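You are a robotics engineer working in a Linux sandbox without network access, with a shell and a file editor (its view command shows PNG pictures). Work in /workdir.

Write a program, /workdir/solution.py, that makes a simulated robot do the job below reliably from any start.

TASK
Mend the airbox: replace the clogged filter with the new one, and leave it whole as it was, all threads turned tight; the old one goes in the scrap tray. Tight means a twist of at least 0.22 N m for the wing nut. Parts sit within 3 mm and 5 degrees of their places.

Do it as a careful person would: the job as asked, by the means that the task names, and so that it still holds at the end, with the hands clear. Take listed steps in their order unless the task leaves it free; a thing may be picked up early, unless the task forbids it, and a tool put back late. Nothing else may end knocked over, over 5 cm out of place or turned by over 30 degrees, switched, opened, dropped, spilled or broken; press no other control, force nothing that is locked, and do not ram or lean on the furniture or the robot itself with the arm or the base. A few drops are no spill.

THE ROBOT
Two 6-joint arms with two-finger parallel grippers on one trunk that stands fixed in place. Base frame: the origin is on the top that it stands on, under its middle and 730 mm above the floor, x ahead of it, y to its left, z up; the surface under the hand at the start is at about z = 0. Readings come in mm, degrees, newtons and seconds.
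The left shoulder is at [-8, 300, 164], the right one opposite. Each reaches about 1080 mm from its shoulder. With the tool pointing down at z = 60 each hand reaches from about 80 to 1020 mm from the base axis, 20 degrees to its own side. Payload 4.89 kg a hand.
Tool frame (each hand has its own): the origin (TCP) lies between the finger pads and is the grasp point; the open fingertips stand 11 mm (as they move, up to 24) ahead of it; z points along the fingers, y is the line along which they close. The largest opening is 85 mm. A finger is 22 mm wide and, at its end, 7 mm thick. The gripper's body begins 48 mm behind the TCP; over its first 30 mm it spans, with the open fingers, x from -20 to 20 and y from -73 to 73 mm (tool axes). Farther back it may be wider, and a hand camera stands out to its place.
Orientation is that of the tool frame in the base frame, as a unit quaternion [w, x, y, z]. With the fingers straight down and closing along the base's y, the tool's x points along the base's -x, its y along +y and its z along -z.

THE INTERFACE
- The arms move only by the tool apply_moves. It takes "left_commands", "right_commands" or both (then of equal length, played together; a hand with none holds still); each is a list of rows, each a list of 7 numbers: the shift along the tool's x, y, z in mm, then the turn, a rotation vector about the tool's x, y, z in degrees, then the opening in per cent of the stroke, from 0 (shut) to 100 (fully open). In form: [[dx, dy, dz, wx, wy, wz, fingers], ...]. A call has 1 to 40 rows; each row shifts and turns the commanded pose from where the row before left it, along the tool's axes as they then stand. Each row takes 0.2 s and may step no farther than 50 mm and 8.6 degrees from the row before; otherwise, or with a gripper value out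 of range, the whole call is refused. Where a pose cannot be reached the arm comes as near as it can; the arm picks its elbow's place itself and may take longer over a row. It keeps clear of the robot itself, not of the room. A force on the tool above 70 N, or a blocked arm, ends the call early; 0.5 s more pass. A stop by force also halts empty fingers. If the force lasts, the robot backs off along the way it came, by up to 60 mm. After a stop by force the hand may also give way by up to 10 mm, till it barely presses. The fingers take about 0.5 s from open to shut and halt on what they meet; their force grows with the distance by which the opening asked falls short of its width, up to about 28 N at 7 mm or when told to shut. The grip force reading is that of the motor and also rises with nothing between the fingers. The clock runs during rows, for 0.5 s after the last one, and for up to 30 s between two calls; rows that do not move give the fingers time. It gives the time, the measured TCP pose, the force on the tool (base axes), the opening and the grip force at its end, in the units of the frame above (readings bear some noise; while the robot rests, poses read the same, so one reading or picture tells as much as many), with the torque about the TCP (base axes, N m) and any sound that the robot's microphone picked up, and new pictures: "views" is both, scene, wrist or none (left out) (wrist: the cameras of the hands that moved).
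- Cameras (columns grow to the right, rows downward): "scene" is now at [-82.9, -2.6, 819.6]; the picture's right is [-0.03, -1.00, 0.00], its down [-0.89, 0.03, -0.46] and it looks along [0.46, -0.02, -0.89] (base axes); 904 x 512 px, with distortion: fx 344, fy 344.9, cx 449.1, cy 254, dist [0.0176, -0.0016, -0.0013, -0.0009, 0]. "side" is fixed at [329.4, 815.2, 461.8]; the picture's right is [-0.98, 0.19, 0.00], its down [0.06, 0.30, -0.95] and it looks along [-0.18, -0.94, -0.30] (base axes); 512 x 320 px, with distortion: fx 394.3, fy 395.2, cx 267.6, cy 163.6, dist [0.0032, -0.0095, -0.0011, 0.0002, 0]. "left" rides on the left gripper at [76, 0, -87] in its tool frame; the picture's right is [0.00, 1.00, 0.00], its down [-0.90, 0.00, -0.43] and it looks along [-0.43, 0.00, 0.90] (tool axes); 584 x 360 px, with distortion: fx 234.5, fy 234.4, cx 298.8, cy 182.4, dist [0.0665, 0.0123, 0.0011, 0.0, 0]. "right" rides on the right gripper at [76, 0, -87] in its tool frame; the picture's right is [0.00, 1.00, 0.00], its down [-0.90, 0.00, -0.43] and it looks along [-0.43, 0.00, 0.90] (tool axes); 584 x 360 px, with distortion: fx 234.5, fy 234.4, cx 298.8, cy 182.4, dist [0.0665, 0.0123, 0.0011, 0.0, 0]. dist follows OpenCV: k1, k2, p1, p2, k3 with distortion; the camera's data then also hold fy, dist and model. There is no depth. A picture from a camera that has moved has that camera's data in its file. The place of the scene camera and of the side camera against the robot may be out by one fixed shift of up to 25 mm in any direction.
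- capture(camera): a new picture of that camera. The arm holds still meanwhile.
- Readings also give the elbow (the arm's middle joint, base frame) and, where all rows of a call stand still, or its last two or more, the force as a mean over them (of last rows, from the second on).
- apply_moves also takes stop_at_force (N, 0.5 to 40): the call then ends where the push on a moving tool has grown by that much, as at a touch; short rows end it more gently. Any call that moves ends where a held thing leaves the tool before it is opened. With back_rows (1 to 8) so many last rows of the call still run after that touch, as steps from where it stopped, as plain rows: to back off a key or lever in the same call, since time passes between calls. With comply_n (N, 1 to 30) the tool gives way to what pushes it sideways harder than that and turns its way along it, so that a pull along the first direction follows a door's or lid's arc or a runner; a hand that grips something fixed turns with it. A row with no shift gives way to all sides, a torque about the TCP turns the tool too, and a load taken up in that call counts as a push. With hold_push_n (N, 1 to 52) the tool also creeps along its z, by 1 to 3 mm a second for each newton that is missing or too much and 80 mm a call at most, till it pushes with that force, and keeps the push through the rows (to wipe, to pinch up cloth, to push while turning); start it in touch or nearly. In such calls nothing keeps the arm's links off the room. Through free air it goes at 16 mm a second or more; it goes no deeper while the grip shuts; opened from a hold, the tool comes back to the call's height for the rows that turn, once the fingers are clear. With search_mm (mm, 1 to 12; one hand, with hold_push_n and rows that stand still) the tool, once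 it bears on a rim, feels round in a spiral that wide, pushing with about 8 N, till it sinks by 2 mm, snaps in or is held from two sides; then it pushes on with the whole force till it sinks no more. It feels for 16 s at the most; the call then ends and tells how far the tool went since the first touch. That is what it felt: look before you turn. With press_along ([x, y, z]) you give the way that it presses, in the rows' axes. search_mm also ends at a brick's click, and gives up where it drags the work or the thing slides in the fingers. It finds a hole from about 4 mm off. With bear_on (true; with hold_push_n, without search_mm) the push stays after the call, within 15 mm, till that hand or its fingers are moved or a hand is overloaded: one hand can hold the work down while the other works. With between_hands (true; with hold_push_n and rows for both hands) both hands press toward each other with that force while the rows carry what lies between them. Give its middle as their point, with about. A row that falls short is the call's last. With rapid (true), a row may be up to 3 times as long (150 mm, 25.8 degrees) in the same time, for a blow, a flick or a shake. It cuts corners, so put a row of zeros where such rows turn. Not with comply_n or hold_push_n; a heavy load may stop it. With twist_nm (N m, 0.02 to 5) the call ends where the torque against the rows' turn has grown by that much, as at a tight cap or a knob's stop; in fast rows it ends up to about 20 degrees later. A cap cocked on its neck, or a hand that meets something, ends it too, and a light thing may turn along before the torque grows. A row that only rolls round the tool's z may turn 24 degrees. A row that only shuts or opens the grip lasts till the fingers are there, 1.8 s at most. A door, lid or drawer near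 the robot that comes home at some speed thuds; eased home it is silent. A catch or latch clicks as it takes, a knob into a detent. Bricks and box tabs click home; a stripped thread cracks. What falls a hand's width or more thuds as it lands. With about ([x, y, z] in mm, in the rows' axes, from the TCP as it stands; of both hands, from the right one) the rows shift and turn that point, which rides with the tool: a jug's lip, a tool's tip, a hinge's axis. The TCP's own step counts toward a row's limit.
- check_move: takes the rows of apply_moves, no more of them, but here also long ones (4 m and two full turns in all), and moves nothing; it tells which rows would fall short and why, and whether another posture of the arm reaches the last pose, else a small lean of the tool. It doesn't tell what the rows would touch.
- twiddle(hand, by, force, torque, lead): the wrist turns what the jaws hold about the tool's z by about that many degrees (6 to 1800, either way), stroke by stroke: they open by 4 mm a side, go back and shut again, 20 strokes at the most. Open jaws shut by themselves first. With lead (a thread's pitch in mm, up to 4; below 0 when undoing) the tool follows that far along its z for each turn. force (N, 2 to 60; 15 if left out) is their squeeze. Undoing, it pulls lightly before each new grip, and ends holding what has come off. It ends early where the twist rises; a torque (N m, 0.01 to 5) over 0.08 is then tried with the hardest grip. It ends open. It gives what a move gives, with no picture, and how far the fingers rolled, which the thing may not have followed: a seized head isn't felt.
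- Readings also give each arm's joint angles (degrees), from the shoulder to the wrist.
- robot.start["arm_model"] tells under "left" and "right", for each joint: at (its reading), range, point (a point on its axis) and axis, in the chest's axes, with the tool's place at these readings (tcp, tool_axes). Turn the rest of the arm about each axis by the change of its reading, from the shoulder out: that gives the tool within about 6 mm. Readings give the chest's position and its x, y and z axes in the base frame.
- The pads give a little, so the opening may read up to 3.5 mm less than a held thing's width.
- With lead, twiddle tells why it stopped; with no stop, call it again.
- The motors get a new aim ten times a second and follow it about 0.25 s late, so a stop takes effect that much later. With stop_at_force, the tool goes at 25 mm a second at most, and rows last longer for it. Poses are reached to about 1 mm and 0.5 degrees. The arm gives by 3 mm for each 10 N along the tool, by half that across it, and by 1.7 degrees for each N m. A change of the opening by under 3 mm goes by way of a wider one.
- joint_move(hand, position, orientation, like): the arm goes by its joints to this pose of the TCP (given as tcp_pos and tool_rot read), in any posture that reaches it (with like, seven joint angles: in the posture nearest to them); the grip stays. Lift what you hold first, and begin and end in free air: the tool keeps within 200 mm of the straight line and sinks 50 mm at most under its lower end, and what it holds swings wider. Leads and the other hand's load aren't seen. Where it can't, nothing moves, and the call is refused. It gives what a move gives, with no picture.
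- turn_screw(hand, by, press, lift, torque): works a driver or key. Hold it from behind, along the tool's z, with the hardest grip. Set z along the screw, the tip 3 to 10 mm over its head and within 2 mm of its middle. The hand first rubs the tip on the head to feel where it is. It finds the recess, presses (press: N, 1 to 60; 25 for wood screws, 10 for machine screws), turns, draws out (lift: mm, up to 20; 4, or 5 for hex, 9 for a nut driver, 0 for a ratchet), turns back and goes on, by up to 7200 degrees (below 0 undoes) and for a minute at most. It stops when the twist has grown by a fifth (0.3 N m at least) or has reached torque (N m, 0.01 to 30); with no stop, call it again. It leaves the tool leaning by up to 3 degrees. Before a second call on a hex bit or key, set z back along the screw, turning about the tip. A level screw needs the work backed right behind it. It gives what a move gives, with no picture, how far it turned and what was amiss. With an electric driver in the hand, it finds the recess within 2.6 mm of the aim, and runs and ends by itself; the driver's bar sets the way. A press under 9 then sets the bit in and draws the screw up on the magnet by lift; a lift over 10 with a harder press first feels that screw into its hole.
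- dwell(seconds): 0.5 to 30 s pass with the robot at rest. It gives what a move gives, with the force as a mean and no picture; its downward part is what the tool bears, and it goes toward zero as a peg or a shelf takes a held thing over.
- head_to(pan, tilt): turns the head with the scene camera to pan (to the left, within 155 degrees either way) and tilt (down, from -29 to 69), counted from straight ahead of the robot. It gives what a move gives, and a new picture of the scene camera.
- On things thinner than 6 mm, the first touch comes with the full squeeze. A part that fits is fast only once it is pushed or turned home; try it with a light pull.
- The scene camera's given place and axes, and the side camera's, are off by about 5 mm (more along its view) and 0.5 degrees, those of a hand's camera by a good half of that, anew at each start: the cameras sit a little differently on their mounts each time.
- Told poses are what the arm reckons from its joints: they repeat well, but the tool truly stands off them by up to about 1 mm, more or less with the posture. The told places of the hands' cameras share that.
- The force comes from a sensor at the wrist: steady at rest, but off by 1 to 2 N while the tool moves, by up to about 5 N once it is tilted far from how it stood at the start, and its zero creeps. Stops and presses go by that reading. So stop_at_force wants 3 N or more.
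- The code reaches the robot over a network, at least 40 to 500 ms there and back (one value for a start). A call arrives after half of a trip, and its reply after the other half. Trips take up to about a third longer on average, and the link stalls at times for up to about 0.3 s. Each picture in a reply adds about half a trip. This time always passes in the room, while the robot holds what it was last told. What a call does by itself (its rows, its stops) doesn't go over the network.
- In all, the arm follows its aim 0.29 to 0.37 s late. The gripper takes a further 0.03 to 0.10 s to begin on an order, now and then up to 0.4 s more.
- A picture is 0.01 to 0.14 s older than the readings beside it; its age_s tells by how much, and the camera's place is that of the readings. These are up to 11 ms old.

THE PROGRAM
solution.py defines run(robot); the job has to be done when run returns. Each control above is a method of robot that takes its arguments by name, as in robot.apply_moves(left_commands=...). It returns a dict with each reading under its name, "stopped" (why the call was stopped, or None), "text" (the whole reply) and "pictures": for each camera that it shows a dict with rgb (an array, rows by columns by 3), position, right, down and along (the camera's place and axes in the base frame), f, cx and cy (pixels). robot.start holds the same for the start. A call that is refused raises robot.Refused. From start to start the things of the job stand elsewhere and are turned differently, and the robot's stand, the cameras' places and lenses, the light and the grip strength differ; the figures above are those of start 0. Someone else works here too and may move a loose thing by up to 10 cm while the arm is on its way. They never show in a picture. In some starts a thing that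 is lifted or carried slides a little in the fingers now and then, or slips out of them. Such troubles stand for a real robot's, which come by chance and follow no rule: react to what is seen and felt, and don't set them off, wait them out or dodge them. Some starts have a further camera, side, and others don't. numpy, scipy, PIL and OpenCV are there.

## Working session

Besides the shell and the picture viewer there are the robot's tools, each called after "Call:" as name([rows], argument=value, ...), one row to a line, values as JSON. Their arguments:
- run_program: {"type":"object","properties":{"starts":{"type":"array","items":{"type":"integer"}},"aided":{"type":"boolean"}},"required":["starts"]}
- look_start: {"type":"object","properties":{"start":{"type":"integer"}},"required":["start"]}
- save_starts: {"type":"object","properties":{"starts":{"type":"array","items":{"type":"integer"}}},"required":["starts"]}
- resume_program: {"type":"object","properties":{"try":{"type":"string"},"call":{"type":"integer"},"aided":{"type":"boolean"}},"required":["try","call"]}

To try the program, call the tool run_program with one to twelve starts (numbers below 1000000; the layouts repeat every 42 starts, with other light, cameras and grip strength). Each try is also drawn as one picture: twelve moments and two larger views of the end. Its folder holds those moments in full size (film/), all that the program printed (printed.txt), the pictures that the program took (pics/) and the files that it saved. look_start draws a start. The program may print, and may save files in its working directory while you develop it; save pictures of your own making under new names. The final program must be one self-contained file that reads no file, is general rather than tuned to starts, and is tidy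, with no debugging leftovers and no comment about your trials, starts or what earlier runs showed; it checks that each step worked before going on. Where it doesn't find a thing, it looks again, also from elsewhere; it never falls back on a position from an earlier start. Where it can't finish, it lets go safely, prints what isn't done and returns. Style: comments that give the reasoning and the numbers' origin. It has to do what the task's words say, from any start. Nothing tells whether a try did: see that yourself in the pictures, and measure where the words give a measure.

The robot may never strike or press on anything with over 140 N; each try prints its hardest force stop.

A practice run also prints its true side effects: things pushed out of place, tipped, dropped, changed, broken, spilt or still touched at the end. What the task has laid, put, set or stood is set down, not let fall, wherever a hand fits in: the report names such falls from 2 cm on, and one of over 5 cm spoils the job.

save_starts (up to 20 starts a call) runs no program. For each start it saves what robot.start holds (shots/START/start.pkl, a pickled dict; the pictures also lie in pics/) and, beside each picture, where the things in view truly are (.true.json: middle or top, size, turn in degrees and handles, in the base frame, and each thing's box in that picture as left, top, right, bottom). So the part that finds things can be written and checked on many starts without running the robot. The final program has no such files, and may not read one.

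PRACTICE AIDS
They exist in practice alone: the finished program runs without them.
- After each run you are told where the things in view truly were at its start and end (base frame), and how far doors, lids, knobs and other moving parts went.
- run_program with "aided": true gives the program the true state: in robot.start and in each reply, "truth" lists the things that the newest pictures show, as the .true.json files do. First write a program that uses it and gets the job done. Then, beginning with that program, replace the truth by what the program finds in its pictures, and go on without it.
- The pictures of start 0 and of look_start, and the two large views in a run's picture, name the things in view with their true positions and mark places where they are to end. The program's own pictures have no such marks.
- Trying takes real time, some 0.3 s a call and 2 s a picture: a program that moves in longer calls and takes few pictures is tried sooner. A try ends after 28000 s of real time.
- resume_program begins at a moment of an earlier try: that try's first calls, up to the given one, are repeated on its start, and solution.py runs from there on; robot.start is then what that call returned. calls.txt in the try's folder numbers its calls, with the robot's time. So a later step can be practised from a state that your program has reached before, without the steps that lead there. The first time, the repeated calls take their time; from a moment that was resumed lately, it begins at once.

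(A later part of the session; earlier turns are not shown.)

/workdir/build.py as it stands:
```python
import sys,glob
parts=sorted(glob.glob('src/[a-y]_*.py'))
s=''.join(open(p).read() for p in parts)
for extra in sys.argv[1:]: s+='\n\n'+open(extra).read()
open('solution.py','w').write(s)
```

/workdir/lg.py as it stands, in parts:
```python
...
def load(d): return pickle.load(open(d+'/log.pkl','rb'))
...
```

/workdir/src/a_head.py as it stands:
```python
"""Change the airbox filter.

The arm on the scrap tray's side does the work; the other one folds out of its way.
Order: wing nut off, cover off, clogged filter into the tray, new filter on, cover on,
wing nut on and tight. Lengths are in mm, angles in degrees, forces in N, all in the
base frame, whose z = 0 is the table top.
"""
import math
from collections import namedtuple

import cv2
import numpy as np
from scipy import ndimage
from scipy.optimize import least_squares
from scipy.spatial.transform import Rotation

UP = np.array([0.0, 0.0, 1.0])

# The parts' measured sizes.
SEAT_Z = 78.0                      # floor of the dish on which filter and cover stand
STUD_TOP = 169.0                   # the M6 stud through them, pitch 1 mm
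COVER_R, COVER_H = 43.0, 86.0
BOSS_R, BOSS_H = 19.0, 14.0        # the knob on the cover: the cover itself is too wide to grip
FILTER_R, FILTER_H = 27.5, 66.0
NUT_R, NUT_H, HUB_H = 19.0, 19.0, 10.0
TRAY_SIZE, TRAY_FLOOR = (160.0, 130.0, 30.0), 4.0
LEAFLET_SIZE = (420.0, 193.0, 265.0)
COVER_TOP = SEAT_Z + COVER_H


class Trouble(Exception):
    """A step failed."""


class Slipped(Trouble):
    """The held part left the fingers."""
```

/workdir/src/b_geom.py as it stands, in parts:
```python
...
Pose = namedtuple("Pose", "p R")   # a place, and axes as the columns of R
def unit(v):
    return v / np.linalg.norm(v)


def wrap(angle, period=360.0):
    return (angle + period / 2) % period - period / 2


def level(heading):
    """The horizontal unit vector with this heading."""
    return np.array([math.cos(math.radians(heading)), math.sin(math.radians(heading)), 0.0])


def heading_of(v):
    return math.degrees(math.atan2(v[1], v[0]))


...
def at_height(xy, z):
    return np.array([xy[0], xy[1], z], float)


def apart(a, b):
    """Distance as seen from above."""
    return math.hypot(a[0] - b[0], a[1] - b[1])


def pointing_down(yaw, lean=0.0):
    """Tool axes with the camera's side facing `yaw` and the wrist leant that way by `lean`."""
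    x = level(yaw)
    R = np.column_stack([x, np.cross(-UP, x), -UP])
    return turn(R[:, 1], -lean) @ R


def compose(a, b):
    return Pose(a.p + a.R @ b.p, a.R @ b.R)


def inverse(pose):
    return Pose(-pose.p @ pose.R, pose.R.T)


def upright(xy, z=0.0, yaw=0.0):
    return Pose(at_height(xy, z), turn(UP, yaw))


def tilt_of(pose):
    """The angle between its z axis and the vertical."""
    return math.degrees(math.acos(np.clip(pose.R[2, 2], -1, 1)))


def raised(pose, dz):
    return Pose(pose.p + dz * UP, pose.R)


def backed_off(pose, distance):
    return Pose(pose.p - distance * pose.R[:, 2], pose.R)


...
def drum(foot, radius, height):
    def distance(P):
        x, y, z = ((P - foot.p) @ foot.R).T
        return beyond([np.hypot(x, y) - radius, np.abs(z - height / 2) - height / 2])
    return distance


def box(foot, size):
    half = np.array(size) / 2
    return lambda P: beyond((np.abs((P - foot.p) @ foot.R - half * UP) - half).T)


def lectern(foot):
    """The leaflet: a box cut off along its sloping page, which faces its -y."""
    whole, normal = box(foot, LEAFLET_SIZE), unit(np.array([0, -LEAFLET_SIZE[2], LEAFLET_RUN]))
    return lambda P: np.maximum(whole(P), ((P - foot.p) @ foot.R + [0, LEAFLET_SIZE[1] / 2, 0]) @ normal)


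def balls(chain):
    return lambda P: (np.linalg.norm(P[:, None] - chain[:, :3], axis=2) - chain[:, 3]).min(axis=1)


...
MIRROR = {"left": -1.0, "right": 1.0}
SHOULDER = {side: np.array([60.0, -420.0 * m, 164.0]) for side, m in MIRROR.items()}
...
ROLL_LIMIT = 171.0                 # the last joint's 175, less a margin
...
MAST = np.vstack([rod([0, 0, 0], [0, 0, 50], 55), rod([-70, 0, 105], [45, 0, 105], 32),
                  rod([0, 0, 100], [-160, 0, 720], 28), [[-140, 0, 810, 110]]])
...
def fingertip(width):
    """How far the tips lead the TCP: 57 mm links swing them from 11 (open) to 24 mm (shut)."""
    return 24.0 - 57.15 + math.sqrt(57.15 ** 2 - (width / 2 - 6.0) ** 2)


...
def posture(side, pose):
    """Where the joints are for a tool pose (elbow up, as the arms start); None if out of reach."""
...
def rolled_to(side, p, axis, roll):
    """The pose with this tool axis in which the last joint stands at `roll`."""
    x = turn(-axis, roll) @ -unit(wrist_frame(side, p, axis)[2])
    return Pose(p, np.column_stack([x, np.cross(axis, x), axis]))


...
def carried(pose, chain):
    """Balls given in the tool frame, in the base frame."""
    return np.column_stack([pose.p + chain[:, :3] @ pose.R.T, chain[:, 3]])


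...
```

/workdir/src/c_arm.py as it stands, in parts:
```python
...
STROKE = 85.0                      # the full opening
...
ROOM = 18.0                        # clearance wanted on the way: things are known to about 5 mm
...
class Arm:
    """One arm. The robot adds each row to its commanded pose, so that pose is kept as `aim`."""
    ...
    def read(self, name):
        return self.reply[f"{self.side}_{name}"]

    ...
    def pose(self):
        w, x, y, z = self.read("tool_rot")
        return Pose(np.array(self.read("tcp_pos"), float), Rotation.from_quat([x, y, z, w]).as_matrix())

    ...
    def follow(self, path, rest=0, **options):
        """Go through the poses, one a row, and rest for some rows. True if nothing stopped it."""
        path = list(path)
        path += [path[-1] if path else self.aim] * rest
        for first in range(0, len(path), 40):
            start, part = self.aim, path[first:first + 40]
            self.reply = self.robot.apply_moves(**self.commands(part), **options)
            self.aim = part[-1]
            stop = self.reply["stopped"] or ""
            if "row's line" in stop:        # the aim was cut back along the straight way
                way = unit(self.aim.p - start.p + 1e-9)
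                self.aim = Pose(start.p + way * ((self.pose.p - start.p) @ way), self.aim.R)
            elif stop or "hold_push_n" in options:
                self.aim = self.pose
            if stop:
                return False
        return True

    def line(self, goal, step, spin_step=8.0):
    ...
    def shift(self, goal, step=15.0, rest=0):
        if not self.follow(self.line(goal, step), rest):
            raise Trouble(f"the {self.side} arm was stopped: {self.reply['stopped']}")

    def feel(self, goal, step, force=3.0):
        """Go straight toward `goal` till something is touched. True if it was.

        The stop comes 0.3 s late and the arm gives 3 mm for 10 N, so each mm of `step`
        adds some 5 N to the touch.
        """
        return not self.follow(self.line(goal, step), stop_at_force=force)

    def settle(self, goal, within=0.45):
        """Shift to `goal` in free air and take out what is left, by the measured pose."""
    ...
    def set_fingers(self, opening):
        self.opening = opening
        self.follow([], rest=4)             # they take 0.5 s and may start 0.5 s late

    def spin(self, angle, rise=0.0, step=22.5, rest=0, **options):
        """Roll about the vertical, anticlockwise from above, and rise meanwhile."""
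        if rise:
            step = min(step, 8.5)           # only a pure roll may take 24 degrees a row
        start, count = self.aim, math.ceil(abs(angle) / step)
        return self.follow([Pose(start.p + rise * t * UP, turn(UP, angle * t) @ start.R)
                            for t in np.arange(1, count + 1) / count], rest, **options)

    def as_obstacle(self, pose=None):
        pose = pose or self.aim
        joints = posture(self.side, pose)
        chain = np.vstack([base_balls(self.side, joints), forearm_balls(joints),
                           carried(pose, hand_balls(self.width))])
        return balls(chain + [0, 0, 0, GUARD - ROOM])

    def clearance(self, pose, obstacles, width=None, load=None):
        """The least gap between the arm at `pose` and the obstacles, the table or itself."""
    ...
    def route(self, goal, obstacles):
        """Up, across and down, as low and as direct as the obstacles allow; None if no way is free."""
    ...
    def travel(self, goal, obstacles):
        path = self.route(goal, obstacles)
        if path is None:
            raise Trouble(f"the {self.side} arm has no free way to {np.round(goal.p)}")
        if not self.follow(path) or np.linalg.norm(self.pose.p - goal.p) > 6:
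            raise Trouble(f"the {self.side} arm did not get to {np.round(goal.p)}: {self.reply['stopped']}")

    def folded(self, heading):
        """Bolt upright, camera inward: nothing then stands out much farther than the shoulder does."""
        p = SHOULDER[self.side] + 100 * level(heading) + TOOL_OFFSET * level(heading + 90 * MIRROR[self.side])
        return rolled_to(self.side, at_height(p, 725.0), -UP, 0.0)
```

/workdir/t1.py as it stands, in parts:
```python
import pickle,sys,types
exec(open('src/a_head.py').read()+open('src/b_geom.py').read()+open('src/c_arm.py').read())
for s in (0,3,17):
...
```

View /workdir/v/a.png

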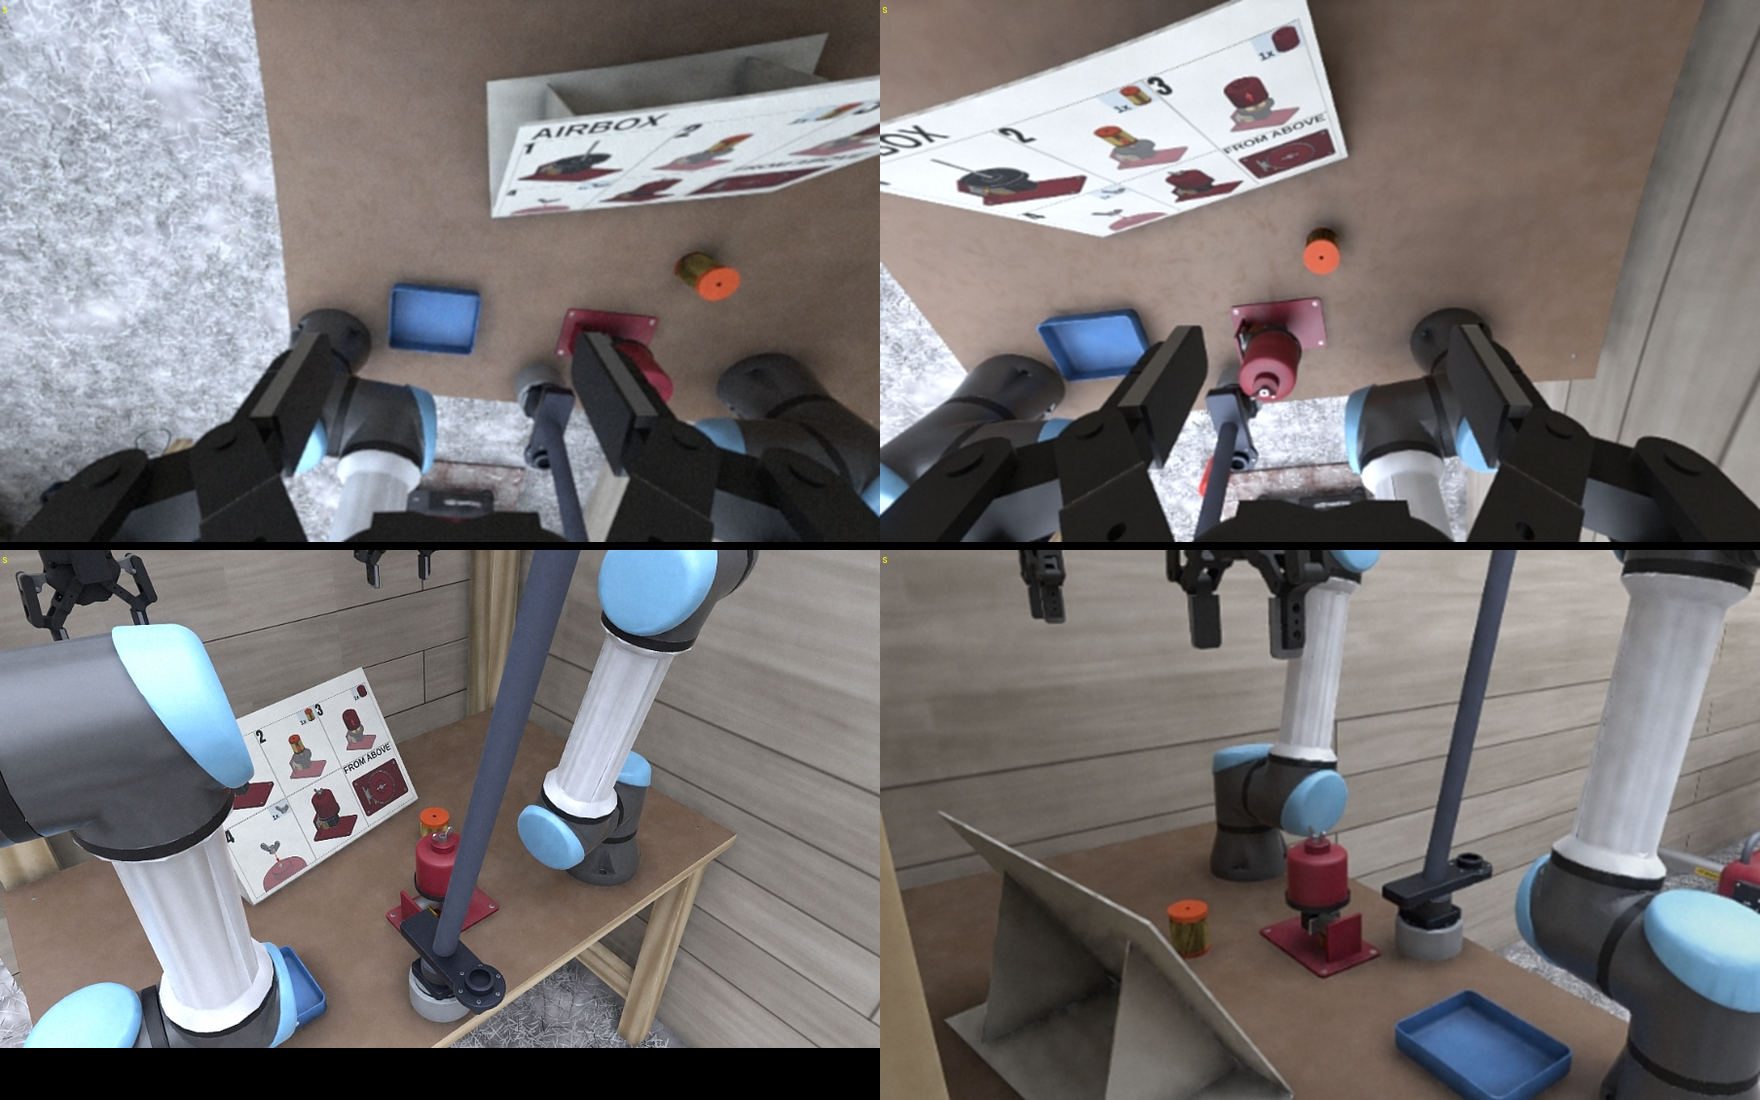

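```bash
cd /workdir && sed -i 's/^LEAFLET_SIZE = .*/LEAFLET_SIZE, LEAFLET_RUN = (420.0, 193.0, 265.0), 135.0     # its page slopes back by the run/' src/a_head.py && python3 - <<'E'
s=open('src/c_arm.py').read()
s=s.replace('''            if stop:
                return False
        return True
''','''            if "left the tool" in stop:
                raise Slipped("it slipped out of the fingers")
            if stop:
                return False
        return True
''')
open('src/c_arm.py','w').write(s)
E
cat > src/d_parts.py <<'E'


# ---------------------------------------------------------------------------- the loose parts

PAD = 11.0                         # half a finger's width

# A way to pinch a part: the headings that the hand may have round its axis, the part's
# width there, and how high over its foot the fingertips end.
Pinch = namedtuple("Pinch", "yaws width tip_z")


class Part:
    """Its frame has the origin under its foot, z along its axis and, for the nut, x along the wings."""

    def __init__(self, name, radius, height, seat_z, roof, pinches):
        self.name, self.radius, self.height, self.pinches = name, radius, height, pinches
        self.seat_z = seat_z       # of its foot, in the whole airbox
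        self.roof = roof           # how far up inside it the stud meets its hole
        self.pose = None           # where it stands; None while it is held or not found

    def obstacle(self):
        return drum(self.pose, self.radius, self.height)

    def outline(self):
        """Balls that fill it, in its own frame."""
        size = min(9.0, self.height / 2)
        return np.array([[*((self.radius - size + 2) * level(h) + z * UP), size]
                         for h in range(0, 360, 45) for z in np.linspace(size, self.height - size, 3)])


def pinch_pose(pinch, yaw, lean):
    """The tool in the part's frame. The more it leans, the more it grips with the pads' low corners."""
    R = pointing_down(yaw, lean)
    corner = PAD * min(1.0, abs(lean) / 45.0)
    anchor = (pinch.tip_z + (PAD - corner) * abs(math.sin(math.radians(lean)))) * UP
    return Pose(anchor - math.copysign(corner, lean) * R[:, 0] - fingertip(pinch.width) * R[:, 2], R)


def new_parts():
    """Nut, cover, clogged filter and new filter."""
    any_way = range(0, 360, 15)
    hub, wing_tips = Pinch((0, 180), 12.4, 2.5), Pinch((90, 270), 2 * NUT_R, 6.0)
    boss, cap = Pinch(any_way, 2 * BOSS_R, COVER_H - BOSS_H + 2), Pinch(any_way, 2 * FILTER_R, FILTER_H - 20)
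    return (Part("wing nut", NUT_R, NUT_H, COVER_TOP, 0.0, [hub, wing_tips]),
            Part("cover", COVER_R, COVER_H, SEAT_Z, 78.0, [boss]),
            Part("clogged filter", FILTER_R, FILTER_H, SEAT_Z, 64.5, [cap]),
            Part("new filter", FILTER_R, FILTER_H, SEAT_Z, 64.5, [cap]))
E
cat > src/f_job.py <<'E'


# ---------------------------------------------------------------------------- the job

HOVER = 55.0                       # from this far back the hand looks at a part before it takes it
TIGHT = 0.42                       # N m: about twice the 0.22 asked, as the reading is good to 0.05


class Job:
    def __init__(self, robot):
        self.robot = robot
        self.arms = [Arm(robot, side) for side in MIRROR]
        self.arm = self.idle = None
        self.eyes = Eyes(robot)
        self.parts = self.nut, self.cover, self.old, self.new = new_parts()
        self.stud = self.tray = self.leaflet = None
        self.grip = None           # the held part's pose in the tool frame
        self.cover_yaw = 0.0

    def steps(self):
        return [("find the airbox and the tray", self.survey),
                ("take the wing nut off", lambda: self.bring(self.nut, self.set_aside)),
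                ("take the cover off", lambda: self.bring(self.cover, self.set_aside)),
                ("put the clogged filter in the tray", lambda: self.bring(self.old, self.scrap)),
                ("fit the new filter", lambda: self.bring(self.new, self.fit)),
                ("fit the cover", lambda: self.bring(self.cover, self.fit)),
                ("screw the wing nut on tight", lambda: self.bring(self.nut, self.screw_on))]

    # ---- the room

    def obstacles(self, *without):
        found = [balls(MAST), self.idle.as_obstacle()]
        # Which way the airbox's plate and bracket point is not needed: they get room all round.
        found += [drum(upright(self.stud), *size) for size in ((110, 8), (78, 72), (48, 84), (3, STUD_TOP))
                  if "airbox" not in without]
        found += [part.obstacle() for part in self.parts if part.pose and part not in without]
        if "tray" not in without:
            found.append(box(self.tray, TRAY_SIZE))
        if self.leaflet:
            found.append(lectern(self.leaflet))
        return found

    def on_stud(self, part):
        return apart(part.pose.p, self.stud) < 12 and part.pose.p[2] > part.seat_z - 6

    def over_stud(self, z, roll):
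        return rolled_to(self.arm.side, at_height(self.stud, z), -UP, roll)

    def survey(self):
        """Both hands look back over the table, each from its own side; then one arm makes way."""
        for arm in sorted(self.arms, key=lambda arm: abs(arm.aim.p[1])):
            others = [balls(MAST)] + [other.as_obstacle() for other in self.arms if other is not arm]
            lookout = np.array([400.0, -230.0 * MIRROR[arm.side], 480.0])
            for roll in (0.0, 165.0 * MIRROR[arm.side]):
                arm.travel(rolled_to(arm.side, lookout, -UP, roll), others)
        views = [self.eyes.look(arm) for arm in self.arms] + self.eyes.look_from_afar()
        self.stud, self.tray, self.leaflet = self.eyes.survey(views)
        self.arm, self.idle = self.arms if self.tray.p[1] > self.stud[1] else self.arms[::-1]
        for part in (self.nut, self.cover, self.old):
            part.pose = upright(self.stud, part.seat_z)
        self.new.pose = self.eyes.find(self.new, views, self.stud, 400)
        heading = posture(self.idle.side, self.idle.aim).heading
        self.idle.travel(self.idle.folded(heading), [balls(MAST), self.arm.as_obstacle()])
        self.make_way()
        views = []
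        for z, roll in ((300, -90), (300, 90), (215, 90), (215, -90)):
            self.arm.travel(self.over_stud(z, roll), self.obstacles())
            views.append(self.eyes.look(self.arm))
        self.stud, yaw = self.eyes.find_stud(views, self.stud)
        for part in (self.nut, self.cover, self.old):
            part.pose = upright(self.stud, part.seat_z, yaw)
        self.cover_yaw = yaw

    def make_way(self, part=None):
        """Turn the folded arm outward, no farther than the airbox and this part need."""
        idle, sense = self.idle, MIRROR[self.idle.side]
        start = posture(idle.side, idle.aim).heading
        airbox = [drum(upright(self.stud), 135, 330), drum(upright(self.stud), 85, 600)]

        def merit(heading):
            room = idle.clearance(idle.folded(heading), airbox, 0.0) - 4
            if part:
                room = min([room] + [m for m, *_ in self.grasps(part, [idle.as_obstacle(idle.folded(heading))])[:1]])
            return min(room, ROOM + 6) - 0.02 * abs(heading - start)
        best = max([start, *(sense * np.arange(0, -151, -15.0))], key=merit)
        if best != start:
            idle.follow([idle.folded(h) for h in np.linspace(start, best, int(abs(best - start) / 6) + 2)[1:]])

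    # ---- taking and carrying

    def bring(self, part, finish):
        """Take the part and finish with it; if that goes wrong, see where it is now and begin anew."""
        for _ in range(7):
            try:
                if part.pose is None:
                    self.search(part)
                self.take(part)
                return finish(part)
            except Trouble as trouble:
                print(f"{part.name}: {trouble}")
                self.let_go(part)
        raise Trouble(f"the {part.name} could not be handled")

    def let_go(self, part):
        """Get the hand empty and clear; the part's place is then unknown."""
        arm = self.arm
        if self.grip and arm.width > 1.5:
            arm.feel(raised(arm.aim, -arm.aim.p[2]), 2.0)
        self.grip, arm.load = None, arm.load[:0]
        self.eyes.dev('slip', part, arm)
        arm.set_fingers(min(STROKE, arm.width + 22))
        arm.feel(backed_off(arm.aim, HOVER), 5.0, 8.0)
        part.pose = None

    def search(self, part):
        """Look for a lost part: under the hand first, then all round the airbox and the tray."""
        arm, views = self.arm, []
        here = arm.aim.p
        stations = [here, *(self.stud + 170 * level(h) for h in range(0, 360, 90)), self.tray.p]
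        arm.opening = STROKE
        for index, station in enumerate(stations):
            for roll in (-90.0, 90.0)[::1 if arm.roll < 0 else -1]:
                path = arm.route(rolled_to(arm.side, at_height(station, 250.0), -UP, roll), self.obstacles())
                if path is not None:
                    arm.follow(path)
                    views.append(self.eyes.look(arm))
            part.pose = self.eyes.find(part, views[-4:], station, 250) if views else None
            if part.pose:
                return
        raise Trouble("it is nowhere to be seen")

    def grasps(self, part, obstacles):
        """(merit, pinch, tool pose), the best first: with room, little lean and a slack wrist."""
        arm, found = self.arm, []
        leans = (0, 12, -12, 24, -24) if tilt_of(part.pose) < 8 else (0, 12, -12, 24, -24, 32, -45, -60)
        for pinch in part.pinches:
            for yaw in pinch.yaws:
                for lean in leans:
                    tool = compose(part.pose, pinch_pose(pinch, yaw, lean))
                    joints = posture(arm.side, tool)
                    slant = 180 - tilt_of(tool)
                    if joints and slant < 63 and abs(tool.R[2, 1]) < 0.3 + 0.4 * (part.pose.p[2] > 50):
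                        cost = 0.02 * abs(joints.roll) + 0.15 * (abs(lean) + slant) + 20 * part.pinches.index(pinch)
                        found.append((cost, pinch, tool))
        ranked = []
        for cost, pinch, tool in sorted(found, key=lambda item: item[0]):
            if sum(merit > ROOM + 8 - cost for merit, *_ in ranked) >= 4:
                break
            room = min(arm.clearance(backed_off(tool, d), obstacles, pinch.width + 24) for d in (0, HOVER))
            ranked.append((min(room, ROOM + 8) - cost, pinch, tool))
        return sorted(ranked, key=lambda item: -item[0])

    def take(self, part):
        if part is self.nut and self.on_stud(part) and tilt_of(part.pose) < 10:
            return self.unscrew()
        arm = self.arm
        for _ in range(8):
            self.make_way(part)
            stack = [other for other in self.parts if other.pose and self.on_stud(other)] * self.on_stud(part)
            for _, pinch, tool in self.grasps(part, self.obstacles(part, *stack))[:8]:
                arm.opening = min(STROKE, pinch.width + 24)
                path = arm.route(backed_off(tool, HOVER), self.obstacles())
                if path is not None:
                    break
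            else:
                raise Trouble("there is no way to it")
            arm.follow(path)
            if self.has_moved(part):
                continue
            arm.settle(backed_off(tool, 32))
            if arm.feel(tool, 4.0, 5.0) or self.has_moved(part):
                arm.shift(backed_off(tool, HOVER))
                continue
            arm.settle(tool)
            self.close_on(part, pinch)
            rise = STUD_TOP + 22 - compose(arm.aim, self.grip).p[2] if stack else 35.0
            if arm.feel(raised(arm.aim, max(rise, 15.0)), 5.0, 8.0):
                raise Trouble("it is caught")
            return self.regard(part)
        raise Trouble("it does not keep still")

    def has_moved(self, part):
        """Look whether the part is where the hand is aiming."""
        before = part.pose
        part.pose = self.eyes.find(part, [self.eyes.look(self.arm)], before.p, 130, before)
        if part.pose is None:
            raise Trouble("it is no longer there")
        change = compose(inverse(before), part.pose)
        moved = np.linalg.norm(change.p) > 2.0 or Rotation.from_matrix(change.R).magnitude() > math.radians(6)
        if moved: print('MOVED', part.name, np.round(before.p), np.round(part.pose.p))
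        return moved

    def close_on(self, part, pinch):
        arm = self.arm
        arm.set_fingers(0.0)
        if abs(arm.width - pinch.width) > 4.0:
            raise Trouble(f"the fingers shut to {arm.width} mm instead of {pinch.width}")
        self.hold(part, compose(inverse(arm.pose), part.pose))
        part.pose = None

    def hold(self, part, grip):
        self.grip, self.arm.load = grip, carried(grip, part.outline())

    def regard(self, part):
        """See how the part sits in the fingers: it may slide at any time."""
        if self.arm.width < 1.5:
            raise Slipped("it is gone from the fingers")
        self.hold(part, self.eyes.in_hand(part, self.arm, self.grip))

    def tool_for(self, place):
        """The tool pose that has the held part at this place."""
        return compose(place, inverse(self.grip))

    def held_at(self):
        return compose(self.arm.pose, self.grip)

    def headings(self, xy, heights, obstacles, wanted=None):
        """(merit, yaw) for standing the held part at xy, the best first."""
        ranked = []
        for yaw in np.arange(0, 360, 30) + (wanted or 0):
            tools = [self.tool_for(upright(xy, z, yaw)) for z in heights]
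            room = min(self.arm.clearance(tool, obstacles, self.arm.width + 22) for tool in tools)
            if room > -ROOM:
                turning = abs(posture(self.arm.side, tools[0]).roll - self.arm.roll)
                ranked.append((min(room, ROOM + 8) - 0.02 * turning + 10 * (yaw == wanted), yaw))
        return sorted(ranked, reverse=True)

    def carry(self, place):
        """Carry the held part there. Only next to the airbox does it go high: it could drop."""
        arm, here = self.arm, self.held_at()
        low, high = sorted((here.p, place.p), key=lambda p: p[2])
        if high[2] - low[2] > 100 and apart(high, low) > 200:
            way = unit(at_height(low - high, 0))
            path = arm.route(self.tool_for(Pose(at_height(high + 140 * way, low[2] + 12), here.R)), self.obstacles())
            arm.follow(path or [])
        arm.travel(self.tool_for(place), self.obstacles())

    # ---- putting down

    def stand(self, part, place, over):
        """Set the held part down at `place`, coming from `over` mm above."""
        arm = self.arm
        self.carry(raised(place, over))
        self.regard(part)
        arm.shift(self.tool_for(raised(place, 18.0)))
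        if not arm.feel(self.tool_for(raised(place, -8.0)), 1.0):
            raise Trouble("nothing is under it")
        self.release(part, Pose(at_height(self.held_at().p, place.p[2]), place.R))

    def release(self, part, pose):
        arm = self.arm
        arm.set_fingers(min(STROKE, arm.width + 22))
        self.grip, arm.load, part.pose = None, arm.load[:0], pose
        arm.shift(backed_off(arm.aim, HOVER))

    def set_aside(self, part):
        """Stand it on free table, near the airbox and well apart from everything."""
        obstacles = self.obstacles() + [drum(upright(SHOULDER[self.arm.side]), 130, 200)]
        spots = np.array([at_height(self.stud, 0) + r * level(h) for r in range(150, 311, 20) for h in range(0, 360, 10)])
        free = np.min([obstacle(spots + 10 * UP) for obstacle in obstacles], axis=0) - part.radius
        merit = np.minimum(free, 60) - 0.1 * np.linalg.norm(spots - at_height(self.stud, 0), axis=1)
        merit += 100 * self.eyes.table_share(spots, part.radius + 45)
        if part is self.nut:       # the best place is kept for the cover
            merit -= 50 * (np.linalg.norm(spots - spots[merit.argmax()], axis=1) < 130)
        for spot in spots[np.argsort(-merit)[:60]]:
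            for room, yaw in self.headings(spot, (0, 45), self.obstacles("airbox"))[:1]:
                place = upright(spot, 0.0, yaw)
                if room > ROOM and self.arm.route(self.tool_for(raised(place, 35)), self.obstacles()) is not None:
                    return self.stand(part, place, 35.0)
        raise Trouble("there is no free place for it")

    def scrap(self, part):
        """Stand it in the tray, a little off the middle if that gives the arm more room."""
        spots = [self.tray.p] + [self.tray.p + 22 * level(h) for h in range(0, 360, 45)]
        options = [(merit - 0.1 * apart(spot, self.tray.p), upright(spot, TRAY_FLOOR, yaw)) for spot in spots
                   for merit, yaw in self.headings(spot, (TRAY_FLOOR, 50), self.obstacles("tray"))[:1]]
        if not options:
            raise Trouble("the tray is out of reach")
        self.stand(part, max(options, key=lambda option: option[0])[1], 44.0)

    # ---- the stud

    def fit(self, part):
        """Lower filter or cover over the stud, whose tip has to find a hole with 1 mm of play."""
        arm, meets = self.arm, STUD_TOP - part.roof
        stack = [other for other in self.parts if other.pose and self.on_stud(other)]
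        options = self.headings(self.stud, (part.seat_z, STUD_TOP + 22), self.obstacles("airbox", *stack),
                                self.cover_yaw if part is self.cover else None)
        if not options:
            raise Trouble("it cannot be brought over the stud as it is held")

        def at(z):
            return upright(self.stud, z, options[0][1])
        self.carry(at(STUD_TOP + 22))
        self.regard(part)
        arm.settle(self.tool_for(at(STUD_TOP + 15)))
        arm.feel(self.tool_for(at(meets + 12)), 4.0, 4.0)
        for _ in range(3):
            self.regard(part)
            arm.settle(self.tool_for(at(meets + 8)))
            if arm.feel(self.tool_for(at(meets - 5)), 0.5):
                arm.follow([], rest=10, hold_push_n=4, search_mm=4, press_along=(-UP @ arm.aim.R).tolist())
                print('SEARCH', part.name, self.held_at().p - at(part.seat_z).p)
            else:
                arm.feel(self.tool_for(at(part.seat_z - 8)), 1.2)
            self.regard(part)
            if self.held_at().p[2] < part.seat_z + 5:
                break
        else:
            raise Trouble("it does not go down on the stud")
        self.release(part, at(part.seat_z))
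        if self.has_moved(part):
            raise Trouble("it is not on its seat")

    def half_turn(self, sense, z):
        """Swing the open fingers back round the nut and shut them on its hub. 1 is to undo."""
        arm = self.arm
        arm.set_fingers(47.0)      # the wings need 38 mm
        arm.spin(-90 * sense - arm.roll)
        arm.settle(self.over_stud(z, -90 * sense))
        arm.set_fingers(0.0)

    def is_on_thread(self):
        """Pull 2.5 mm, which is some 5 N if the nut holds; a free nut comes along."""
        arm, before = self.arm, self.arm.pose.p[2]
        arm.shift(raised(arm.aim, 2.5), rest=3)
        held = arm.pose.p[2] - before < 0.9
        if held:
            arm.shift(raised(arm.aim, -2.0))
        return held

    def unscrew(self):
        """Undo the nut in half turns and lift it off. The hand's turning also shows the stud's axis."""
        arm, nut = self.arm, self.nut
        hub = nut.pinches[0]
        z = nut.pose.p[2] + pinch_pose(hub, 0, 0).p[2]
        roll = posture(arm.side, compose(nut.pose, pinch_pose(hub, 0, 0))).roll
        roll = wrap(roll + 80, 180) - 80
        arm.opening = 47.0
        arm.travel(self.over_stud(z + 30, roll), self.obstacles())
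        arm.settle(self.over_stud(z + 25, roll))
        if arm.feel(self.over_stud(z, roll), 4.0, 5.0):
            raise Trouble("the fingers met something on their way down")
        arm.settle(self.over_stud(z, roll))
        arm.set_fingers(0.0)
        middles = []
        for stroke in range(16):
            if abs(arm.width - hub.width) > 2.5:
                raise Trouble(f"the fingers shut to {arm.width} mm instead of {hub.width}")
            start = arm.pose.p
            arm.spin(90 - arm.roll, rest=3)
            if stroke:
                middles.append((start + arm.pose.p) / 2)
                self.stud = np.mean(middles[-5:], axis=0)
            if not self.is_on_thread():
                arm.spin(75, rise=1.5)         # the thread's last turn still hooks it till then
                if not arm.feel(raised(arm.aim, 10), 1.0, 4.0):
                    break
                arm.spin(-75)
            z = min(z + 0.5, STUD_TOP + 26)
            self.half_turn(1, z)
        else:
            raise Trouble("it does not come off")
        for part in self.parts:
            if part.pose and self.on_stud(part):
                part.pose = Pose(at_height(self.stud, part.pose.p[2]), part.pose.R)
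        self.hold(nut, inverse(pinch_pose(hub, 0, 0)))
        nut.pose = None
        self.regard(nut)
        arm.shift(raised(arm.aim, 16))

    def screw_on(self, nut):
        arm = self.arm
        hub = nut.pinches[0]
        reach = pinch_pose(hub, 0, 0).p[2]
        if tilt_of(compose(pinch_pose(hub, 0, 0), self.grip)) > 8 or abs(arm.width - hub.width) > 2.5:
            self.set_aside(nut)
            raise Trouble("it needs a better grip")
        roll = 90.0
        self.carry(compose(self.over_stud(STUD_TOP + reach + 28, roll), self.grip))
        for _ in range(3):
            arm.spin(roll - arm.roll)
            self.regard(nut)
            over = self.over_stud(STUD_TOP, roll)
            touch = Pose(over.p - over.R @ self.grip.p, over.R)
            arm.settle(raised(touch, 7))
            if not arm.feel(raised(touch, -6), 0.3):
                raise Trouble("it missed the stud")
            arm.shift(raised(arm.aim, -0.7))   # 2 N, to keep it on the thread's start
            arm.spin(-180, rest=3)
            if self.is_on_thread():
                break
            print('NOT ENGAGED')
            arm.shift(raised(arm.aim, 6))
        else:
            raise Trouble("it does not take the thread")
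        self.grip, arm.load = None, arm.load[:0]
        for stroke in range(15):
            self.half_turn(-1, max(STUD_TOP - 0.5 * stroke - 1, COVER_TOP) + reach)
            slack = arm.twist
            if abs(arm.width - hub.width) > 2.5:
                raise Trouble(f"the fingers shut to {arm.width} mm instead of {hub.width}")
            if not arm.spin(-180, step=15, twist_nm=0.12):
                break
        while arm.twist - slack < TIGHT and arm.roll > 6 - ROLL_LIMIT:
            arm.spin(-5, rest=3)
        print('tight', stroke, arm.twist - slack, arm.roll)
        arm.set_fingers(47.0)
        arm.shift(raised(arm.aim, 100))
        nut.pose = upright(self.stud, nut.seat_z)


def run(robot):
    job = Job(robot)
    steps = job.steps()
    for index, (_, step) in enumerate(steps):
        try:
            step()
        except (Trouble, robot.Refused) as trouble:
            print(f"Stopped: {trouble}. Not done: " + "; ".join(name for name, _ in steps[index:]))
            return
    print("The airbox is mended.")
E
cat > truth_eyes.py <<'E'
import pickle,builtins
np.set_printoptions(precision=1,suppress=True,linewidth=200)
OUT=open('out.txt','w')
def print(*a):
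    builtins.print(*a,file=OUT,flush=True)
    if not str(a[0]).startswith('  '): builtins.print(*a)
TN={'wing nut':'wing nut','cover':'airbox cover','clogged filter':'clogged filter','new filter':'new filter'}
class Eyes:
    def __init__(s,robot): s.robot=robot;s.log=[('start',robot.start,None)];s.tag='look';globals()['EYES']=s
    def snap(s,cam,arm,tag):
        r=s.robot.capture(camera=cam)
        s.log.append((tag,r,arm and dict(side=arm.side,p=arm.pose.p,R=arm.pose.R,w=arm.width,t=arm.reply['t'])));return r
    def look(s,arm):
        import sys
        return s.snap(arm.side,arm,sys._getframe(1).f_code.co_name if sys._getframe(1).f_code.co_name[0]!='<' else 'survey')
    def look_from_afar(s): return [s.snap(c,None,'survey') for c in ('scene','side') if c in s.robot.start['pictures']]
    def get(s,views,name):
        for v in views[::-1]:
            for t in v['truth']:
                if t['name']==name and 'centre' in t or t['name']==name=='scrap tray' and 'top' in t: return t
    def survey(s,views):
        c,t,l=[s.get(views,n) for n in ('airbox cover','scrap tray','leaflet')]
        s.table=(-70,630,-700,500) if c['centre'][1]<-50 else (-420,380,-520,680) if c['centre'][1]>50 else (-130,590,-590,590)
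        return np.array(c['centre']),upright(t.get('top') or t['centre'],0,t['yaw']),l and upright(l['centre'],0,l['yaw'])
    def find_stud(s,views,stud): return stud,s.get(views,'wing nut')['yaw']
    def table_share(s,P,r):
        a,b,c,d=s.table;return np.clip(np.min([P[:,0]-a,b-P[:,0],P[:,1]-c,d-P[:,1]],axis=0)/r,-1,1)
    def find(s,part,views,near,reach,before=None):
        t=s.get(views,TN[part.name])
        if not t: print('UNSEEN',part.name);return None
        if t['tilt']>4:
            print('TILTED',t)
            if t['tilt']>12: raise SystemExit
        s.log[-1]=(s.log[-1][0]+' '+part.name,)+s.log[-1][1:]
        if before is None: print('FOUND',part.name,t['centre'],t['tilt'])
        return upright(t['centre'],t['foot_top_z'][0],t['yaw'] if part.name=='wing nut' or not before else heading_of(before.R[:,0]))
    def in_hand(s,part,arm,grip):
        r=s.snap(arm.side,arm,'hand '+part.name);t=s.get([r],TN[part.name])
        if not t: print('UNSEEN in hand',part.name);return grip
        c=(np.array(t['centre'])-arm.pose.p)@arm.pose.R;d=c-(grip.p+grip.R[:,2]*part.height/2)
        print('  hand',part.name,arm.reply['t'],arm.pose.p,d,t['tilt'],arm.width)
        if np.abs(d).max()>1.4 or t['tilt']>3: print('SLID',part.name,arm.reply['t'],d,'tilt',t['tilt'],'w',arm.width);return Pose(grip.p+d,grip.R)
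        return grip
    def dev(s,tag,part,arm):
        r=s.snap(arm.side,arm,tag+' '+part.name);print('AT',arm.reply['t'],arm.pose.p,s.get([r],TN[part.name]))
run_job=run
def run(robot):
    try: run_job(robot)
    except SystemExit: pass
    finally: pickle.dump(EYES.log,open('log.pkl','wb'))
E
python3 build.py truth_eyes.py
```

```text
(no output)
```

Call:
run_program(starts=[1,6,23], aided=true)

```text
start 1: the program crashed; ended at 208 s after 120 calls; force stops 0; side effects: none; picture: runs/025_start1/film.png
truly, at the start (base frame, mm): new filter middle [152.0, -265.0, 33.0], turned -145.0 degrees; airbox cover middle [130.0, -100.0, 121.0], turned -90.0 degrees; wing nut middle [130.0, -100.0, 174.0], turned -90.0 degrees; scrap tray top [140.0, 230.0, 4.0], turned -90.0 degrees; leaflet middle [386.0, -161.0, 133.0], turned -83.0 degrees
truly, at the end (base frame, mm): new filter middle [152.0, -265.0, 33.0], turned -145.0 degrees; airbox cover middle [130.0, -100.0, 121.0], turned -90.0 degrees; wing nut middle [197.0, 78.0, 10.0], turned -61.0 degrees; scrap tray top [140.0, 230.0, 4.0], turned -90.0 degrees; scrap tray middle [140.0, 230.0, 15.0], turned -90.0 degrees; leaflet middle [386.0, -161.0, 133.0], turned -83.0 degrees
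FOUND new filter [152.0, -265.0, 33.0] 0
Traceback (most recent call last):
  File "solution.py", line 947, in run
    try: run_job(robot)
         ~~~~~~~^^^^^^^
  File "solution.py", line 893, in run
    step()
    ~~~~^^
  File "solution.py", line 498, in <lambda>
    ("take the cover off", lambda: self.bring(self.cover, self.set_aside)),
                                   ~~~~~~~~~~^^^^^^^^^^^^^^^^^^^^^^^^^^^^
  File "solution.py", line 572, in bring
    self.take(part)
    ~~~~~~~~~^^^^^^
  File "solution.py", line 634, in take
    stack = [other for other in self.parts if other.pose and self.on_stud(other)] * self.on_stud(part)
            ~~~~~~~~~~~~~~~~~~~~~~~~~~~~~~~~~~~~~~~~~~~~~~~~~~~~~~~~~~~~~~~~~~~~~~^~~~~~~~~~~~~~~~~~~~
TypeError: can't multiply sequence by non-int of type 'numpy.bool'

start 6: the program crashed; ended at 247 s after 117 calls; force stops 0; side effects: none; picture: runs/025_start6/film.png
truly, at the start (base frame, mm): new filter middle [194.0, -319.0, 33.0], turned 104.0 degrees; airbox cover middle [130.0, -100.0, 121.0], turned -90.0 degrees; wing nut middle [130.0, -100.0, 174.0], turned -90.0 degrees; scrap tray top [140.0, 230.0, 4.0], turned -90.0 degrees; leaflet middle [399.0, 25.0, 133.0], turned -92.0 degrees
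truly, at the end (base frame, mm): new filter middle [194.0, -319.0, 33.0], turned 104.0 degrees; airbox cover middle [130.0, -100.0, 121.0], turned -90.0 degrees; wing nut middle [8.0, -246.0, 10.0], turned -120.0 degrees; scrap tray top [140.0, 230.0, 4.0], turned -90.0 degrees
FOUND new filter [194.0, -319.0, 33.0] 0
Traceback (most recent call last):
  File "solution.py", line 947, in run
    try: run_job(robot)
         ~~~~~~~^^^^^^^
  File "solution.py", line 893, in run
    step()
    ~~~~^^
  File "solution.py", line 498, in <lambda>
    ("take the cover off", lambda: self.bring(self.cover, self.set_aside)),
                                   ~~~~~~~~~~^^^^^^^^^^^^^^^^^^^^^^^^^^^^
  File "solution.py", line 572, in bring
    self.take(part)
    ~~~~~~~~~^^^^^^
  File "solution.py", line 634, in take
    stack = [other for other in self.parts if other.pose and self.on_stud(other)] * self.on_stud(part)
            ~~~~~~~~~~~~~~~~~~~~~~~~~~~~~~~~~~~~~~~~~~~~~~~~~~~~~~~~~~~~~~~~~~~~~~^~~~~~~~~~~~~~~~~~~~
TypeError: can't multiply sequence by non-int of type 'numpy.bool'

start 23: the program crashed; ended at 269 s after 144 calls; force stops 0; side effects: none; picture: runs/025_start23/film.png
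truly, at the start (base frame, mm): new filter middle [51.0, 213.0, 33.0], turned -18.0 degrees; airbox cover middle [170.0, 100.0, 121.0], turned 90.0 degrees; wing nut middle [170.0, 100.0, 174.0], turned 90.0 degrees; scrap tray top [160.0, -230.0, 4.0], turned 90.0 degrees
truly, at the end (base frame, mm): new filter middle [51.0, 213.0, 33.0], turned -18.0 degrees; airbox cover middle [170.0, 100.0, 121.0], turned 90.0 degrees; wing nut middle [316.0, -22.0, 10.0], turned -120.0 degrees; scrap tray top [160.0, -230.0, 4.0], turned 90.0 degrees; scrap tray middle [160.0, -230.0, 15.0], turned 90.0 degrees
FOUND new filter [51.0, 213.0, 33.0] 0
wing nut: it slipped out of the fingers
AT 216.1 [313.1 -20.1 223.6] {'name': 'wing nut', 'centre': [331.0, 90.0, 10.0], 'size': [38.0, 14.0, 19.0], 'yaw': -127.0, 'tilt': 0, 'foot_top_z': [0.0, 19.0]}
FOUND wing nut [331.0, 90.0, 10.0] 0
Traceback (most recent call last):
  File "solution.py", line 947, in run
    try: run_job(robot)
         ~~~~~~~^^^^^^^
  File "solution.py", line 893, in run
    step()
    ~~~~^^
  File "solution.py", line 498, in <lambda>
    ("take the cover off", lambda: self.bring(self.cover, self.set_aside)),
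                                   ~~~~~~~~~~^^^^^^^^^^^^^^^^^^^^^^^^^^^^
  File "solution.py", line 572, in bring
    self.take(part)
    ~~~~~~~~~^^^^^^
  File "solution.py", line 634, in take
    stack = [other for other in self.parts if other.pose and self.on_stud(other)] * self.on_stud(part)
            ~~~~~~~~~~~~~~~~~~~~~~~~~~~~~~~~~~~~~~~~~~~~~~~~~~~~~~~~~~~~~~~~~~~~~~^~~~~~~~~~~~~~~~~~~~
TypeError: can't multiply sequence by non-int of type 'numpy.bool'
```

```bash
cd /workdir && python3 - <<'E'
s=open('src/f_job.py').read()
s=s.replace("stack = [other for other in self.parts if other.pose and self.on_stud(other)] * self.on_stud(part)","stack = self.stack() if self.on_stud(part) else []")
s=s.replace("        stack = [other for other in self.parts if other.pose and self.on_stud(other)]\n        options = self.headings(self.stud, (part.seat_z, STUD_TOP + 22), self.obstacles(\"airbox\", *stack),","        options = self.headings(self.stud, (part.seat_z, STUD_TOP + 22), self.obstacles(\"airbox\", *self.stack()),")
s=s.replace('''        for part in self.parts:
            if part.pose and self.on_stud(part):
                part.pose = Pose(at_height(self.stud, part.pose.p[2]), part.pose.R)
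''','''        for part in self.stack():
            part.pose = Pose(at_height(self.stud, part.pose.p[2]), part.pose.R)
''')
s=s.replace('''    def over_stud(''','''    def stack(self):
        return [part for part in self.parts if part.pose and self.on_stud(part)]

    def over_stud(''')
open('src/f_job.py','w').write(s)
E
python3 build.py truth_eyes.py
```

```text
(no output)
```

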